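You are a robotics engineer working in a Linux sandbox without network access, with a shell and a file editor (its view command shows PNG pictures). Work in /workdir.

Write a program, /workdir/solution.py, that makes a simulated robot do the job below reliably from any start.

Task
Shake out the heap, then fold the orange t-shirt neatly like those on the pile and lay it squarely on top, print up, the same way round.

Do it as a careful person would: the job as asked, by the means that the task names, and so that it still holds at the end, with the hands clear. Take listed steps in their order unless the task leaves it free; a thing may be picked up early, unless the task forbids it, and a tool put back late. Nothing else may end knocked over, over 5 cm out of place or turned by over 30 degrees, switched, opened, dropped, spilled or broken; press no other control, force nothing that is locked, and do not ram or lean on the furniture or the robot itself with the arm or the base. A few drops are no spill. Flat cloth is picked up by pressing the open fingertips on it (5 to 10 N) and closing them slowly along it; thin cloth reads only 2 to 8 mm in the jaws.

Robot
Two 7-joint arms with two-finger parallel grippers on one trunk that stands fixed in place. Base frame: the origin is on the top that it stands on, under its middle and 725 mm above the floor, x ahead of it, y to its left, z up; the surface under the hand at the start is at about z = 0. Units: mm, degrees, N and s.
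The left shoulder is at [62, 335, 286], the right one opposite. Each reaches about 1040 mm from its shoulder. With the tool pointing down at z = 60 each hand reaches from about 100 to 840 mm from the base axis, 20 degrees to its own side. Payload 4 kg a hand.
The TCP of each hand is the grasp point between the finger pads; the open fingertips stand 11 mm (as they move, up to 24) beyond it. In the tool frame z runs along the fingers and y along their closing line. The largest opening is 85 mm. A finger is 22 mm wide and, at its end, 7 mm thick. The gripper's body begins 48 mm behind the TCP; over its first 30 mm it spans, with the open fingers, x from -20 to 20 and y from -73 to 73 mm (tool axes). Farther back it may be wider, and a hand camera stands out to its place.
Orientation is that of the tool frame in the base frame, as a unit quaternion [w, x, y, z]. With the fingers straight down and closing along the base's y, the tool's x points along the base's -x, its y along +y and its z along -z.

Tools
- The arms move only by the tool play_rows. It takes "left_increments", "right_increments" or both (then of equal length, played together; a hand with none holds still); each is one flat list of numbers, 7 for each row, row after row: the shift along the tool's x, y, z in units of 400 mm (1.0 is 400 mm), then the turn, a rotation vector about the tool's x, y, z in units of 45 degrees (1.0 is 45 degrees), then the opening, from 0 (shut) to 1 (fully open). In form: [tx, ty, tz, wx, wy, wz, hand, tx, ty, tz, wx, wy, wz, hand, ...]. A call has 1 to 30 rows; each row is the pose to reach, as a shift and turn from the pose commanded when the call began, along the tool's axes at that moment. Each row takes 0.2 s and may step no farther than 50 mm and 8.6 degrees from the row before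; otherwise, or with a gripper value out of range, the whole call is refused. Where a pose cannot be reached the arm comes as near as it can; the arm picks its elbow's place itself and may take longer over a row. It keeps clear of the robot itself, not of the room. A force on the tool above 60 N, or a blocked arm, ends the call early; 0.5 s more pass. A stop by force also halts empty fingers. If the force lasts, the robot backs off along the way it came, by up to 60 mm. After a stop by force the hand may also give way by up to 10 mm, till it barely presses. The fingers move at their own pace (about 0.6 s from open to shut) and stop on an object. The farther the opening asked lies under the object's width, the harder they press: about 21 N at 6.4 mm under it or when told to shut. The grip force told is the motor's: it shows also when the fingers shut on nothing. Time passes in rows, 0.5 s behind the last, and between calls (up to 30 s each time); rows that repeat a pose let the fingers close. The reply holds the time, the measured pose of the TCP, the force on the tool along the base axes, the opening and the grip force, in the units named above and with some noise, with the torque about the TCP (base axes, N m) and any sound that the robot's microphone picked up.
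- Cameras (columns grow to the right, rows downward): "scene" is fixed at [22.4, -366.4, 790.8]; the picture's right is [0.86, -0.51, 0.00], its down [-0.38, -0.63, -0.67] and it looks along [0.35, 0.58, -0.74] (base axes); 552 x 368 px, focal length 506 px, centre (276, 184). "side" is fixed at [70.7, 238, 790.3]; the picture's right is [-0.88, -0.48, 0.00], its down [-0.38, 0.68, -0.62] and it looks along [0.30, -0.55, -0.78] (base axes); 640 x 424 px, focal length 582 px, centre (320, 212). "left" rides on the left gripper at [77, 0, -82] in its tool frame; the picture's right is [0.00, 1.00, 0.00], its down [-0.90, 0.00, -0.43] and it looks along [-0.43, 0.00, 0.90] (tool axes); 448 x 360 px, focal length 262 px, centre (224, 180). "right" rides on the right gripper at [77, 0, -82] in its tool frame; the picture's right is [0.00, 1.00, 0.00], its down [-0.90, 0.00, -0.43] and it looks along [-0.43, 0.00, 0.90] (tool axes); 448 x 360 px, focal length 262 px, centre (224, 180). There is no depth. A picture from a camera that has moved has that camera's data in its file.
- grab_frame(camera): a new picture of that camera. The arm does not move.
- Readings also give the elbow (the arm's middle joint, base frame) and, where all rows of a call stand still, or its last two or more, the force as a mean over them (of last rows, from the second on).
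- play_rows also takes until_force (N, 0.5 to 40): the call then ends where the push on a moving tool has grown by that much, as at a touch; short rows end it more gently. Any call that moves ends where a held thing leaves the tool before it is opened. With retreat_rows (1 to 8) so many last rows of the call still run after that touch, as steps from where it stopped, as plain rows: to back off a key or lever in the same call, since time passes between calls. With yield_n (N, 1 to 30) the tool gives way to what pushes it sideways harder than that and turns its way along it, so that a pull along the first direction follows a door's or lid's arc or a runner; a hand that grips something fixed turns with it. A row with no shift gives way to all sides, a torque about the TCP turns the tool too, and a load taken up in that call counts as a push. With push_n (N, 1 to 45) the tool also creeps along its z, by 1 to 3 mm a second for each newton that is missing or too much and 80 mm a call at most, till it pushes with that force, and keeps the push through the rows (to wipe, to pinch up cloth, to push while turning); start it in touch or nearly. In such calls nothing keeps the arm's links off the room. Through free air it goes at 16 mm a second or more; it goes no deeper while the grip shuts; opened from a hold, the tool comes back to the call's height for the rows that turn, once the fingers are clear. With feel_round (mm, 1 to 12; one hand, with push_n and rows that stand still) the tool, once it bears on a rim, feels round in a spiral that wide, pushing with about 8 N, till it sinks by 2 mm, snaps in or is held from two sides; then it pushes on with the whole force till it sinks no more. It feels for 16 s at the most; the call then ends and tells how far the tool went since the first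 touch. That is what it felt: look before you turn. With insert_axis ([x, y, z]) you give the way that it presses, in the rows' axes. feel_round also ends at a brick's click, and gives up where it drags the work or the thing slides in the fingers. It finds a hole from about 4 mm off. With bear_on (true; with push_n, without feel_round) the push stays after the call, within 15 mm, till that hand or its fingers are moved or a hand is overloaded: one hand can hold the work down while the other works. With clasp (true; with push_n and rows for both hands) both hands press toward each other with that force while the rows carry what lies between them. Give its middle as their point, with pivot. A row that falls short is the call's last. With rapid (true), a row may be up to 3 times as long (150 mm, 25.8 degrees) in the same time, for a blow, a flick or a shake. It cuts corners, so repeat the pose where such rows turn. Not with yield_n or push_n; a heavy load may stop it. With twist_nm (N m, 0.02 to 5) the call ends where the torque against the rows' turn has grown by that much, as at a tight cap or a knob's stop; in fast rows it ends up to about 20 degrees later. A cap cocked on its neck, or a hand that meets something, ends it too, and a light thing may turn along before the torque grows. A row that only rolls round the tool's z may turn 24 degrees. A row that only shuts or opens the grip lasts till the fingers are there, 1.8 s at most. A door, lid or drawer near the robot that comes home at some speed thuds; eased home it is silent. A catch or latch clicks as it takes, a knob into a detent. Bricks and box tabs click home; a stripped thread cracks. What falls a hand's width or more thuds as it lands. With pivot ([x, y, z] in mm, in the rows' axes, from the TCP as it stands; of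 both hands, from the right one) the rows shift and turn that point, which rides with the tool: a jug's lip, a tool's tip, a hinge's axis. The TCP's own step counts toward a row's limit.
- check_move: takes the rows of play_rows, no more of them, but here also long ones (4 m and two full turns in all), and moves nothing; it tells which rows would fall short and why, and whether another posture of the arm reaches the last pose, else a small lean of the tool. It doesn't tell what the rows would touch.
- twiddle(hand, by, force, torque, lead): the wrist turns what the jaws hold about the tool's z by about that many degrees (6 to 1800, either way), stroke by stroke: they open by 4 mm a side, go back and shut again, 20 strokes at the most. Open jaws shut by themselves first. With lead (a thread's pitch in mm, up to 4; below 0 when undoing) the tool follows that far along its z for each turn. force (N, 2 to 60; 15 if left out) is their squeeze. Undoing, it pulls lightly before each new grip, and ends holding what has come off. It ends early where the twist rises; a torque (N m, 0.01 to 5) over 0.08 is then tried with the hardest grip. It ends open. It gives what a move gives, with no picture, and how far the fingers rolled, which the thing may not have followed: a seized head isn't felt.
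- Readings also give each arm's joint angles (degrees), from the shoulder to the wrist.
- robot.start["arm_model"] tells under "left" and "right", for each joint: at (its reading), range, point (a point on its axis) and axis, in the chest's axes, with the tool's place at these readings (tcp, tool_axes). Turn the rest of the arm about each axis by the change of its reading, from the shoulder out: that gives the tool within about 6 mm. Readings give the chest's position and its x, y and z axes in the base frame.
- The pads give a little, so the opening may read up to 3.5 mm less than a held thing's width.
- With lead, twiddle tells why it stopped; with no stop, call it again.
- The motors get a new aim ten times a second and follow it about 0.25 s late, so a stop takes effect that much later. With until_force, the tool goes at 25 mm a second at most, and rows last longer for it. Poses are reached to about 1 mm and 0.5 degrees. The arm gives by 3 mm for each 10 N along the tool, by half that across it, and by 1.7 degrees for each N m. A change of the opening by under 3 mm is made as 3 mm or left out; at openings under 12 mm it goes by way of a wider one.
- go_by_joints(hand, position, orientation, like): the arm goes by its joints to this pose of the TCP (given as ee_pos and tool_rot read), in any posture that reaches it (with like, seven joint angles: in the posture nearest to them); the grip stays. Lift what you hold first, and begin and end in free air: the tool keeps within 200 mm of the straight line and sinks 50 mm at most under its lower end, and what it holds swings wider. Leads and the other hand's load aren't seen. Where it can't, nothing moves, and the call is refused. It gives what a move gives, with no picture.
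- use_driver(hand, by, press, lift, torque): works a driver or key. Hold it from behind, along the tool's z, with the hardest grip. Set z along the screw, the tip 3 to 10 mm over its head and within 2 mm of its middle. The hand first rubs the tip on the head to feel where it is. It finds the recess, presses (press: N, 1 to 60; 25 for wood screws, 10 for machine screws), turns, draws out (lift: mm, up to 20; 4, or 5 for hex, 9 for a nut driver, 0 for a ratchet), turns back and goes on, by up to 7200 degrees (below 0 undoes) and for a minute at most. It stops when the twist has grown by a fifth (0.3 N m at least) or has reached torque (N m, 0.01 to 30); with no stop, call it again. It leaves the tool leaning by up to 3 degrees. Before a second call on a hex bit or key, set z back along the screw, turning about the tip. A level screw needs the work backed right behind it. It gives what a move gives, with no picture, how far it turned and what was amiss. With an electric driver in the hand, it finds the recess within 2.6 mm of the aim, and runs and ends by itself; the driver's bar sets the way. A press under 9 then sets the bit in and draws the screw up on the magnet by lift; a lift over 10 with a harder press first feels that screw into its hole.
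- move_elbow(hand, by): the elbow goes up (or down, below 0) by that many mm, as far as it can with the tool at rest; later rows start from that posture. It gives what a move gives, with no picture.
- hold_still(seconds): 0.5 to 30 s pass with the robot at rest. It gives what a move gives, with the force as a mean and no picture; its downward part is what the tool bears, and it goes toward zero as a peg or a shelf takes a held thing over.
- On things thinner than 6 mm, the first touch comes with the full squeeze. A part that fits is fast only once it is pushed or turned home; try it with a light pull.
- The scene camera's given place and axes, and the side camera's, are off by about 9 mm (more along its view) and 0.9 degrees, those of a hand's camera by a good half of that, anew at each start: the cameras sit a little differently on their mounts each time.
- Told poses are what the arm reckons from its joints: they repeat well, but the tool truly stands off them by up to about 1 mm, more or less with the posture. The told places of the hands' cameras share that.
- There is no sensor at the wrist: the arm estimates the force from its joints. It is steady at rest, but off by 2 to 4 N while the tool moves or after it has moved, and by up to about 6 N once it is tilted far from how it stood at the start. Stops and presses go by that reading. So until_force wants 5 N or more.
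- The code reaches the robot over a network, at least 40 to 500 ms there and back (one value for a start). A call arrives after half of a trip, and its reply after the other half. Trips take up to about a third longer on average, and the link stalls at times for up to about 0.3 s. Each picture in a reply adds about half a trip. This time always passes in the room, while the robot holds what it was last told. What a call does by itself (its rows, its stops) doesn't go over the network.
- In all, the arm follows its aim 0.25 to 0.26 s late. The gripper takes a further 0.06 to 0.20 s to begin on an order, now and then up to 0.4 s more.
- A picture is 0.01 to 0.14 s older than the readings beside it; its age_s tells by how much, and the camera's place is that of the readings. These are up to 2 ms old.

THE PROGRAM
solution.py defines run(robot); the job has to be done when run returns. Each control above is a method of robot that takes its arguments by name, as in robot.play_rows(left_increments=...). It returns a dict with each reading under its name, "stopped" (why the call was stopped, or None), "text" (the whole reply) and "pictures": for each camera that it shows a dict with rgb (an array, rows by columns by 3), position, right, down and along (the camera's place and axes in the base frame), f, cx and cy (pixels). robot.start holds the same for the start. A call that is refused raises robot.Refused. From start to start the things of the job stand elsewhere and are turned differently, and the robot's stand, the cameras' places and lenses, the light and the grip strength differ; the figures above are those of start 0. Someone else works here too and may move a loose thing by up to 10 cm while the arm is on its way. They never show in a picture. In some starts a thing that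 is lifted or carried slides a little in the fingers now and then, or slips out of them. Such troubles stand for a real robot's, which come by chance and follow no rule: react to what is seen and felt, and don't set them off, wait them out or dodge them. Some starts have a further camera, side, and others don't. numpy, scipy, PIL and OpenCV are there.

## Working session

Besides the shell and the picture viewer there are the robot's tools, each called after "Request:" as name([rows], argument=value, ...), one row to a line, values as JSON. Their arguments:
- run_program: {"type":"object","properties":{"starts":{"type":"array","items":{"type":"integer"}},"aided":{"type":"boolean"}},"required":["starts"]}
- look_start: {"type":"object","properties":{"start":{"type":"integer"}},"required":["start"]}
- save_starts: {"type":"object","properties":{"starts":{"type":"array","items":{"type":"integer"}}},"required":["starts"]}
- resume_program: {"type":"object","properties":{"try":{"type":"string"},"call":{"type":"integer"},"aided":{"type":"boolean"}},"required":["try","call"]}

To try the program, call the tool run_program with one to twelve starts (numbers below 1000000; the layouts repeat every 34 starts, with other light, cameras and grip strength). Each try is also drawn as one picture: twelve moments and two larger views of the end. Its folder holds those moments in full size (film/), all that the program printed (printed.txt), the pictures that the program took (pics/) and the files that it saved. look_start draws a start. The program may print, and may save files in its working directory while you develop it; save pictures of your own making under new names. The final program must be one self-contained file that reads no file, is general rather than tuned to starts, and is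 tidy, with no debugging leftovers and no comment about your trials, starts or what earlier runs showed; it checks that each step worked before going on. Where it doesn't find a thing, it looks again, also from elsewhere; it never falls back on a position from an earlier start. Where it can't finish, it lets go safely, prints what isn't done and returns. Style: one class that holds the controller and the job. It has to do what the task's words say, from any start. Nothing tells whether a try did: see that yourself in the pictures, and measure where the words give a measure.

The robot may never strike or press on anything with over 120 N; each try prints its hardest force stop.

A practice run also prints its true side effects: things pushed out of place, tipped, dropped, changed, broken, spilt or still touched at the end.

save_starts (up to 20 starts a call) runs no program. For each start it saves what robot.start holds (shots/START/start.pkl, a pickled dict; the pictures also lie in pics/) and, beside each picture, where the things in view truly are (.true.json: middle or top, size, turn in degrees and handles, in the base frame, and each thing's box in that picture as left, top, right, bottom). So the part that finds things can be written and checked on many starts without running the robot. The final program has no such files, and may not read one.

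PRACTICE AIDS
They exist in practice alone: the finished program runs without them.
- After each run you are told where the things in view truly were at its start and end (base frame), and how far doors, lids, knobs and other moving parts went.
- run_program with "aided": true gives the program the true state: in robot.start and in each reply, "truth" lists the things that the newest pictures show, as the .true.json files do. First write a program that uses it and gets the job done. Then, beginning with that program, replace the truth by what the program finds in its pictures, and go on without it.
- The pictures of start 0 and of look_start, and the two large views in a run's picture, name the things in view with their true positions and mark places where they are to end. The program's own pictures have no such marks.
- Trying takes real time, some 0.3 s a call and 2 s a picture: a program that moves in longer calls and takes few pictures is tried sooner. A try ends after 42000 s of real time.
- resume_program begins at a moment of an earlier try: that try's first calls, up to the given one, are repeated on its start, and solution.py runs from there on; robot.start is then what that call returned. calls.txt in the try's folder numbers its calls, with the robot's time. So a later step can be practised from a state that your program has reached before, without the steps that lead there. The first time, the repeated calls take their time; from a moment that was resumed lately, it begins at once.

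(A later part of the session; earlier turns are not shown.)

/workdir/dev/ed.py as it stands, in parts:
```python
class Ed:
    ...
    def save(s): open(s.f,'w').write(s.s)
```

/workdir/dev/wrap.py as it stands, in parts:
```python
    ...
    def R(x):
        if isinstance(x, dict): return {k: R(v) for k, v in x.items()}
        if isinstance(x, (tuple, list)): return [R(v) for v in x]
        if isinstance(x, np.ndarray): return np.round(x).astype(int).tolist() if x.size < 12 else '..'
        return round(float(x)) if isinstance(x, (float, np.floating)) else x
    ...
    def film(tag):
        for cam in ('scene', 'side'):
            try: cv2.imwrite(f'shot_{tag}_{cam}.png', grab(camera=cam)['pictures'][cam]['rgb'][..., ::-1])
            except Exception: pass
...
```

Request:
run_program(starts=[308,309,310,311,312,313,314,315,316,317,318,319])

```text
start 308: the program ran to its end; ended at 445 s after 145 calls; force stops 0; side effects: none; picture: runs/024_start308/film.png
truly, at the start (base frame, mm): orange t-shirt middle [347.0, 11.0, 32.0], its own corners (two of the hem, then the upper outer ends) [[301.0, -54.0, 1.0], [340.0, 8.0, 1.0], [455.0, -11.0, 1.0], [252.0, 15.0, 1.0]], the middle of its top edge [416.0, 63.0, 5.0], 21% lying open; checked duster middle [525.0, -221.0, 21.0], its own corners [[520.0, -249.0, 1.0], [482.0, -140.0, 1.0], [514.0, -173.0, 44.0], [542.0, -359.0, 1.0]], 21% lying open; folded orange t-shirt middle [342.0, -412.0, 37.0], turned -42.0 degrees; folded orange t-shirt middle [341.0, -403.0, 16.0], turned -45.0 degrees; shirt board middle [342.0, -405.0, 3.0], turned -43.0 degrees
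truly, at the end (base frame, mm): orange t-shirt middle [333.0, -420.0, 60.0], its own corners (two of the hem, then the upper outer ends) [[364.0, -318.0, 60.0], [431.0, -376.0, 57.0], [317.0, -374.0, 66.0], [367.0, -433.0, 61.0]], the middle of its top edge [409.0, -343.0, 49.0], 27% lying open; folded orange t-shirt middle [342.0, -412.0, 37.0], turned -42.0 degrees; folded orange t-shirt middle [341.0, -404.0, 16.0], turned -45.0 degrees; shirt board middle [342.0, -405.0, 3.0], turned -43.0 degrees; checked duster middle [524.0, -221.0, 20.0], its own corners [[520.0, -249.0, 1.0], [483.0, -147.0, 1.0], [515.0, -176.0, 42.0], [542.0, -359.0, 1.0]], 22% lying open

start 309: the program ran to its end; ended at 468 s after 138 calls; force stops 0; side effects: none; picture: runs/024_start309/film.png
truly, at the start (base frame, mm): orange t-shirt middle [412.0, -300.0, 32.0], its own corners (two of the hem, then the upper outer ends) [[333.0, -293.0, 1.0], [406.0, -296.0, 1.0], [447.0, -405.0, 1.0], [369.0, -216.0, 1.0]], the middle of its top edge [492.0, -335.0, 5.0], 20% lying open; checked duster middle [415.0, -577.0, 21.0], its own corners [[391.0, -593.0, 1.0], [442.0, -490.0, 1.0], [441.0, -536.0, 44.0], [329.0, -687.0, 1.0]], 21% lying open
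truly, at the end (base frame, mm): orange t-shirt middle [94.0, -529.0, 57.0], its own corners (two of the hem, then the upper outer ends) [[196.0, -414.0, 53.0], [118.0, -608.0, 8.0], [139.0, -617.0, 34.0], [144.0, -529.0, 55.0]], the middle of its top edge [213.0, -542.0, 49.0], 32% lying open; folded orange t-shirt middle [109.0, -513.0, 37.0], turned -92.0 degrees; folded orange t-shirt middle [115.0, -507.0, 16.0], turned -95.0 degrees; shirt board middle [115.0, -508.0, 3.0], turned -94.0 degrees

start 310: the program ran to its end; ended at 296 s after 132 calls; force stops 0; side effects: none; picture: runs/024_start310/film.png
truly, at the start (base frame, mm): orange t-shirt middle [469.0, -149.0, 32.0], its own corners (two of the hem, then the upper outer ends) [[414.0, -206.0, 1.0], [461.0, -151.0, 1.0], [572.0, -188.0, 1.0], [376.0, -130.0, 1.0]], the middle of its top edge [546.0, -108.0, 5.0], 20% lying open; folded orange t-shirt middle [458.0, -536.0, 37.0], turned -75.0 degrees; folded orange t-shirt middle [462.0, -528.0, 16.0], turned -78.0 degrees; checked duster middle [701.0, -327.0, 21.0], its own corners [[696.0, -355.0, 1.0], [659.0, -246.0, 1.0], [691.0, -279.0, 44.0], [718.0, -465.0, 1.0]], 21% lying open; shirt board middle [462.0, -530.0, 3.0], turned -76.0 degrees
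truly, at the end (base frame, mm): orange t-shirt middle [452.0, -539.0, 60.0], its own corners (two of the hem, then the upper outer ends) [[538.0, -477.0, 54.0], [550.0, -568.0, 55.0], [487.0, -520.0, 69.0], [478.0, -582.0, 65.0]], the middle of its top edge [556.0, -498.0, 49.0], 27% lying open; folded orange t-shirt middle [458.0, -536.0, 37.0], turned -75.0 degrees; folded orange t-shirt middle [462.0, -529.0, 16.0], turned -78.0 degrees; shirt board middle [462.0, -530.0, 3.0], turned -76.0 degrees

start 311: the program ran to its end; ended at 437 s after 157 calls; force stops 0; side effects: none; picture: runs/024_start311/film.png
truly, at the start (base frame, mm): orange t-shirt middle [463.0, 46.0, 32.0], its own corners (two of the hem, then the upper outer ends) [[388.0, 71.0, 1.0], [458.0, 52.0, 1.0], [472.0, -64.0, 1.0], [441.0, 138.0, 1.0]], the middle of its top edge [533.0, -6.0, 5.0], 20% lying open; checked duster middle [465.0, -227.0, 21.0], its own corners [[442.0, -243.0, 1.0], [492.0, -140.0, 1.0], [491.0, -186.0, 44.0], [379.0, -337.0, 1.0]], 21% lying open; folded orange t-shirt middle [222.0, -163.0, 37.0], turned -92.0 degrees; folded orange t-shirt middle [228.0, -157.0, 16.0], turned -95.0 degrees; shirt board middle [227.0, -159.0, 3.0], turned -93.0 degrees
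truly, at the end (base frame, mm): orange t-shirt middle [210.0, -158.0, 62.0], its own corners (two of the hem, then the upper outer ends) [[298.0, -109.0, 52.0], [286.0, -220.0, 56.0], [243.0, -166.0, 57.0], [232.0, -210.0, 70.0]], the middle of its top edge [330.0, -142.0, 49.0], 28% lying open; folded orange t-shirt middle [222.0, -163.0, 37.0], turned -92.0 degrees; folded orange t-shirt middle [227.0, -157.0, 16.0], turned -95.0 degrees; shirt board middle [227.0, -159.0, 3.0], turned -93.0 degrees; checked duster middle [465.0, -227.0, 21.0], its own corners [[442.0, -243.0, 1.0], [492.0, -140.0, 1.0], [491.0, -186.0, 44.0], [379.0, -337.0, 1.0]], 21% lying open

start 312: the program ran to its end; ended at 284 s after 134 calls; force stops 0; side effects: none; picture: runs/024_start312/film.png
truly, at the start (base frame, mm): orange t-shirt middle [468.0, -173.0, 32.0], its own corners (two of the hem, then the upper outer ends) [[396.0, -207.0, 1.0], [461.0, -172.0, 1.0], [550.0, -247.0, 1.0], [389.0, -122.0, 1.0]], the middle of its top edge [554.0, -164.0, 5.0], 21% lying open; folded orange t-shirt middle [550.0, -541.0, 37.0], turned -46.0 degrees; folded orange t-shirt middle [550.0, -532.0, 16.0], turned -49.0 degrees; shirt board middle [551.0, -534.0, 3.0], turned -47.0 degrees; checked duster middle [701.0, -327.0, 21.0], its own corners [[696.0, -355.0, 1.0], [659.0, -246.0, 1.0], [691.0, -279.0, 44.0], [718.0, -465.0, 1.0]], 21% lying open
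truly, at the end (base frame, mm): orange t-shirt middle [546.0, -550.0, 62.0], its own corners (two of the hem, then the upper outer ends) [[565.0, -454.0, 52.0], [635.0, -527.0, 52.0], [552.0, -486.0, 67.0], [602.0, -563.0, 58.0]], the middle of its top edge [634.0, -468.0, 50.0], 28% lying open; folded orange t-shirt middle [550.0, -541.0, 37.0], turned -46.0 degrees; folded orange t-shirt middle [549.0, -533.0, 16.0], turned -49.0 degrees; shirt board middle [550.0, -534.0, 3.0], turned -47.0 degrees; checked duster middle [701.0, -329.0, 21.0], its own corners [[696.0, -355.0, 1.0], [659.0, -246.0, 1.0], [697.0, -290.0, 43.0], [718.0, -465.0, 1.0]], 21% lying open

start 313: the program ran to its end; ended at 330 s after 141 calls; force stops 0; side effects: none; picture: runs/024_start313/film.png
truly, at the start (base frame, mm): orange t-shirt middle [490.0, 60.0, 32.0], its own corners (two of the hem, then the upper outer ends) [[419.0, 24.0, 1.0], [482.0, 61.0, 1.0], [575.0, -10.0, 1.0], [409.0, 108.0, 1.0]], the middle of its top edge [576.0, 73.0, 5.0], 20% lying open; checked duster middle [465.0, -227.0, 21.0], its own corners [[442.0, -243.0, 1.0], [492.0, -140.0, 1.0], [491.0, -186.0, 44.0], [379.0, -337.0, 1.0]], 21% lying open; folded orange t-shirt middle [219.0, -165.0, 37.0], turned -87.0 degrees; folded orange t-shirt middle [224.0, -158.0, 16.0], turned -90.0 degrees; shirt board middle [224.0, -160.0, 3.0], turned -88.0 degrees
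truly, at the end (base frame, mm): orange t-shirt middle [204.0, -168.0, 61.0], its own corners (two of the hem, then the upper outer ends) [[289.0, -84.0, 52.0], [283.0, -229.0, 64.0], [238.0, -108.0, 71.0], [262.0, -223.0, 67.0]], the middle of its top edge [320.0, -167.0, 49.0], 28% lying open; folded orange t-shirt middle [219.0, -165.0, 37.0], turned -87.0 degrees; folded orange t-shirt middle [224.0, -158.0, 16.0], turned -90.0 degrees; shirt board middle [224.0, -160.0, 3.0], turned -88.0 degrees; checked duster middle [465.0, -227.0, 21.0], its own corners [[442.0, -243.0, 1.0], [492.0, -140.0, 1.0], [491.0, -186.0, 44.0], [379.0, -337.0, 1.0]], 21% lying open

start 314: the program ran to its end; ended at 365 s after 133 calls; force stops 0; side effects: none; picture: runs/024_start314/film.png
truly, at the start (base frame, mm): orange t-shirt middle [366.0, -97.0, 32.0], its own corners (two of the hem, then the upper outer ends) [[304.0, -145.0, 1.0], [359.0, -98.0, 1.0], [463.0, -150.0, 1.0], [277.0, -65.0, 1.0]], the middle of its top edge [448.0, -68.0, 5.0], 21% lying open; folded orange t-shirt middle [381.0, -508.0, 37.0], turned -33.0 degrees; folded orange t-shirt middle [379.0, -500.0, 16.0], turned -36.0 degrees; checked duster middle [560.0, -327.0, 21.0], its own corners [[555.0, -355.0, 1.0], [518.0, -246.0, 1.0], [550.0, -279.0, 44.0], [577.0, -465.0, 1.0]], 21% lying open; shirt board middle [380.0, -501.0, 3.0], turned -34.0 degrees
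truly, at the end (base frame, mm): orange t-shirt middle [366.0, -518.0, 60.0], its own corners (two of the hem, then the upper outer ends) [[332.0, -403.0, 54.0], [454.0, -496.0, 67.0], [392.0, -504.0, 56.0], [434.0, -517.0, 62.0]], the middle of its top edge [436.0, -420.0, 49.0], 29% lying open; folded orange t-shirt middle [381.0, -509.0, 37.0], turned -33.0 degrees; folded orange t-shirt middle [379.0, -500.0, 16.0], turned -36.0 degrees; shirt board middle [380.0, -501.0, 3.0], turned -34.0 degrees; checked duster middle [560.0, -329.0, 21.0], its own corners [[555.0, -355.0, 1.0], [518.0, -246.0, 1.0], [558.0, -296.0, 42.0], [577.0, -465.0, 1.0]], 22% lying open

start 315: the program ran to its end; ended at 332 s after 130 calls; force stops 0; side effects: none; picture: runs/024_start315/film.png
truly, at the start (base frame, mm): orange t-shirt middle [382.0, -112.0, 32.0], its own corners (two of the hem, then the upper outer ends) [[355.0, -186.0, 1.0], [376.0, -116.0, 1.0], [492.0, -105.0, 1.0], [290.0, -132.0, 1.0]], the middle of its top edge [436.0, -44.0, 5.0], 20% lying open; folded orange t-shirt middle [325.0, -566.0, 37.0], turned -66.0 degrees; checked duster middle [560.0, -327.0, 21.0], its own corners [[555.0, -355.0, 1.0], [518.0, -246.0, 1.0], [550.0, -279.0, 44.0], [577.0, -465.0, 1.0]], 21% lying open; folded orange t-shirt middle [328.0, -558.0, 16.0], turned -69.0 degrees; shirt board middle [328.0, -560.0, 3.0], turned -68.0 degrees
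truly, at the end (base frame, mm): orange t-shirt middle [316.0, -573.0, 60.0], its own corners (two of the hem, then the upper outer ends) [[348.0, -448.0, 61.0], [419.0, -564.0, 52.0], [369.0, -533.0, 54.0], [353.0, -608.0, 63.0]], the middle of its top edge [418.0, -522.0, 49.0], 29% lying open; folded orange t-shirt middle [325.0, -567.0, 37.0], turned -67.0 degrees; shirt board middle [328.0, -560.0, 3.0], turned -68.0 degrees

start 316: the program ran to its end; ended at 359 s after 141 calls; force stops 0; side effects: none; picture: runs/024_start316/film.png
truly, at the start (base frame, mm): orange t-shirt middle [396.0, 70.0, 32.0], its own corners (two of the hem, then the upper outer ends) [[351.0, 5.0, 1.0], [389.0, 67.0, 1.0], [504.0, 49.0, 1.0], [302.0, 74.0, 1.0]], the middle of its top edge [466.0, 122.0, 5.0], 20% lying open; folded orange t-shirt middle [397.0, -362.0, 37.0], turned -42.0 degrees; checked duster middle [560.0, -186.0, 21.0], its own corners [[555.0, -213.0, 1.0], [518.0, -105.0, 1.0], [550.0, -138.0, 44.0], [577.0, -323.0, 1.0]], 21% lying open; folded orange t-shirt middle [396.0, -354.0, 16.0], turned -44.0 degrees; shirt board middle [397.0, -355.0, 3.0], turned -43.0 degrees
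truly, at the end (base frame, mm): orange t-shirt middle [388.0, -368.0, 61.0], its own corners (two of the hem, then the upper outer ends) [[409.0, -251.0, 52.0], [477.0, -326.0, 54.0], [379.0, -319.0, 66.0], [442.0, -381.0, 67.0]], the middle of its top edge [458.0, -280.0, 49.0], 26% lying open; shirt board middle [397.0, -355.0, 3.0], turned -43.0 degrees; checked duster middle [560.0, -187.0, 20.0], its own corners [[555.0, -213.0, 1.0], [518.0, -104.0, 1.0], [553.0, -147.0, 43.0], [577.0, -323.0, 1.0]], 21% lying open

start 317: the program ran to its end; ended at 322 s after 136 calls; force stops 0; side effects: none; picture: runs/024_start317/film.png
truly, at the start (base frame, mm): orange t-shirt middle [432.0, 7.0, 32.0], its own corners (two of the hem, then the upper outer ends) [[406.0, -68.0, 1.0], [426.0, 2.0, 1.0], [542.0, 16.0, 1.0], [340.0, -16.0, 1.0]], the middle of its top edge [484.0, 76.0, 5.0], 21% lying open; checked duster middle [595.0, -221.0, 21.0], its own corners [[590.0, -249.0, 1.0], [553.0, -140.0, 1.0], [585.0, -173.0, 44.0], [612.0, -359.0, 1.0]], 21% lying open; folded orange t-shirt middle [366.0, -450.0, 37.0], turned -19.0 degrees; folded orange t-shirt middle [362.0, -443.0, 16.0], turned -21.0 degrees; shirt board middle [364.0, -444.0, 3.0], turned -20.0 degrees
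truly, at the end (base frame, mm): orange t-shirt middle [348.0, -440.0, 60.0], its own corners (two of the hem, then the upper outer ends) [[337.0, -341.0, 55.0], [419.0, -360.0, 54.0], [316.0, -383.0, 62.0], [418.0, -425.0, 64.0]], the middle of its top edge [369.0, -329.0, 49.0], 27% lying open; folded orange t-shirt middle [358.0, -428.0, 37.0], turned -18.0 degrees; shirt board middle [355.0, -422.0, 3.0], turned -19.0 degrees

start 318: the program ran to its end; ended at 317 s after 138 calls; force stops 0; side effects: none; picture: runs/024_start318/film.png
truly, at the start (base frame, mm): orange t-shirt middle [460.0, -55.0, 32.0], its own corners (two of the hem, then the upper outer ends) [[390.0, -94.0, 1.0], [452.0, -55.0, 1.0], [547.0, -123.0, 1.0], [377.0, -10.0, 1.0]], the middle of its top edge [545.0, -40.0, 5.0], 21% lying open; checked duster middle [631.0, -256.0, 21.0], its own corners [[626.0, -284.0, 1.0], [588.0, -175.0, 1.0], [620.0, -208.0, 44.0], [648.0, -394.0, 1.0]], 21% lying open; folded orange t-shirt middle [453.0, -484.0, 37.0], turned -32.0 degrees; folded orange t-shirt middle [450.0, -476.0, 16.0], turned -35.0 degrees; shirt board middle [451.0, -477.0, 3.0], turned -34.0 degrees
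truly, at the end (base frame, mm): orange t-shirt middle [440.0, -494.0, 62.0], its own corners (two of the hem, then the upper outer ends) [[457.0, -402.0, 57.0], [528.0, -436.0, 53.0], [422.0, -436.0, 74.0], [419.0, -465.0, 63.0]], the middle of its top edge [502.0, -398.0, 49.0], 26% lying open; folded orange t-shirt middle [452.0, -484.0, 37.0], turned -32.0 degrees; folded orange t-shirt middle [450.0, -476.0, 16.0], turned -35.0 degrees; shirt board middle [451.0, -477.0, 3.0], turned -34.0 degrees; checked duster middle [631.0, -256.0, 21.0], its own corners [[626.0, -284.0, 1.0], [588.0, -175.0, 1.0], [620.0, -208.0, 44.0], [648.0, -394.0, 1.0]], 21% lying open

start 319: the program ran to its end; ended at 373 s after 156 calls; force stops 0; side effects: none; picture: runs/024_start319/film.png
truly, at the start (base frame, mm): orange t-shirt middle [502.0, -340.0, 32.0], its own corners (two of the hem, then the upper outer ends) [[425.0, -360.0, 1.0], [495.0, -338.0, 1.0], [569.0, -428.0, 1.0], [434.0, -275.0, 1.0]], the middle of its top edge [589.0, -347.0, 5.0], 20% lying open; checked duster middle [465.0, -627.0, 21.0], its own corners [[441.0, -643.0, 1.0], [492.0, -540.0, 1.0], [491.0, -586.0, 44.0], [379.0, -737.0, 1.0]], 21% lying open; folded orange t-shirt middle [204.0, -618.0, 37.0], turned -91.0 degrees; folded orange t-shirt middle [210.0, -612.0, 16.0], turned -94.0 degrees; shirt board middle [209.0, -613.0, 3.0], turned -92.0 degrees
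truly, at the end (base frame, mm): orange t-shirt middle [200.0, -622.0, 60.0], its own corners (two of the hem, then the upper outer ends) [[292.0, -567.0, 58.0], [298.0, -682.0, 55.0], [250.0, -606.0, 61.0], [228.0, -672.0, 58.0]], the middle of its top edge [310.0, -638.0, 49.0], 28% lying open; folded orange t-shirt middle [203.0, -618.0, 37.0], turned -91.0 degrees; folded orange t-shirt middle [209.0, -612.0, 16.0], turned -94.0 degrees; shirt board middle [209.0, -613.0, 3.0], turned -92.0 degrees; checked duster middle [464.0, -628.0, 21.0], its own corners [[441.0, -643.0, 1.0], [492.0, -540.0, 1.0], [487.0, -595.0, 43.0], [379.0, -737.0, 1.0]], 21% lying open
```

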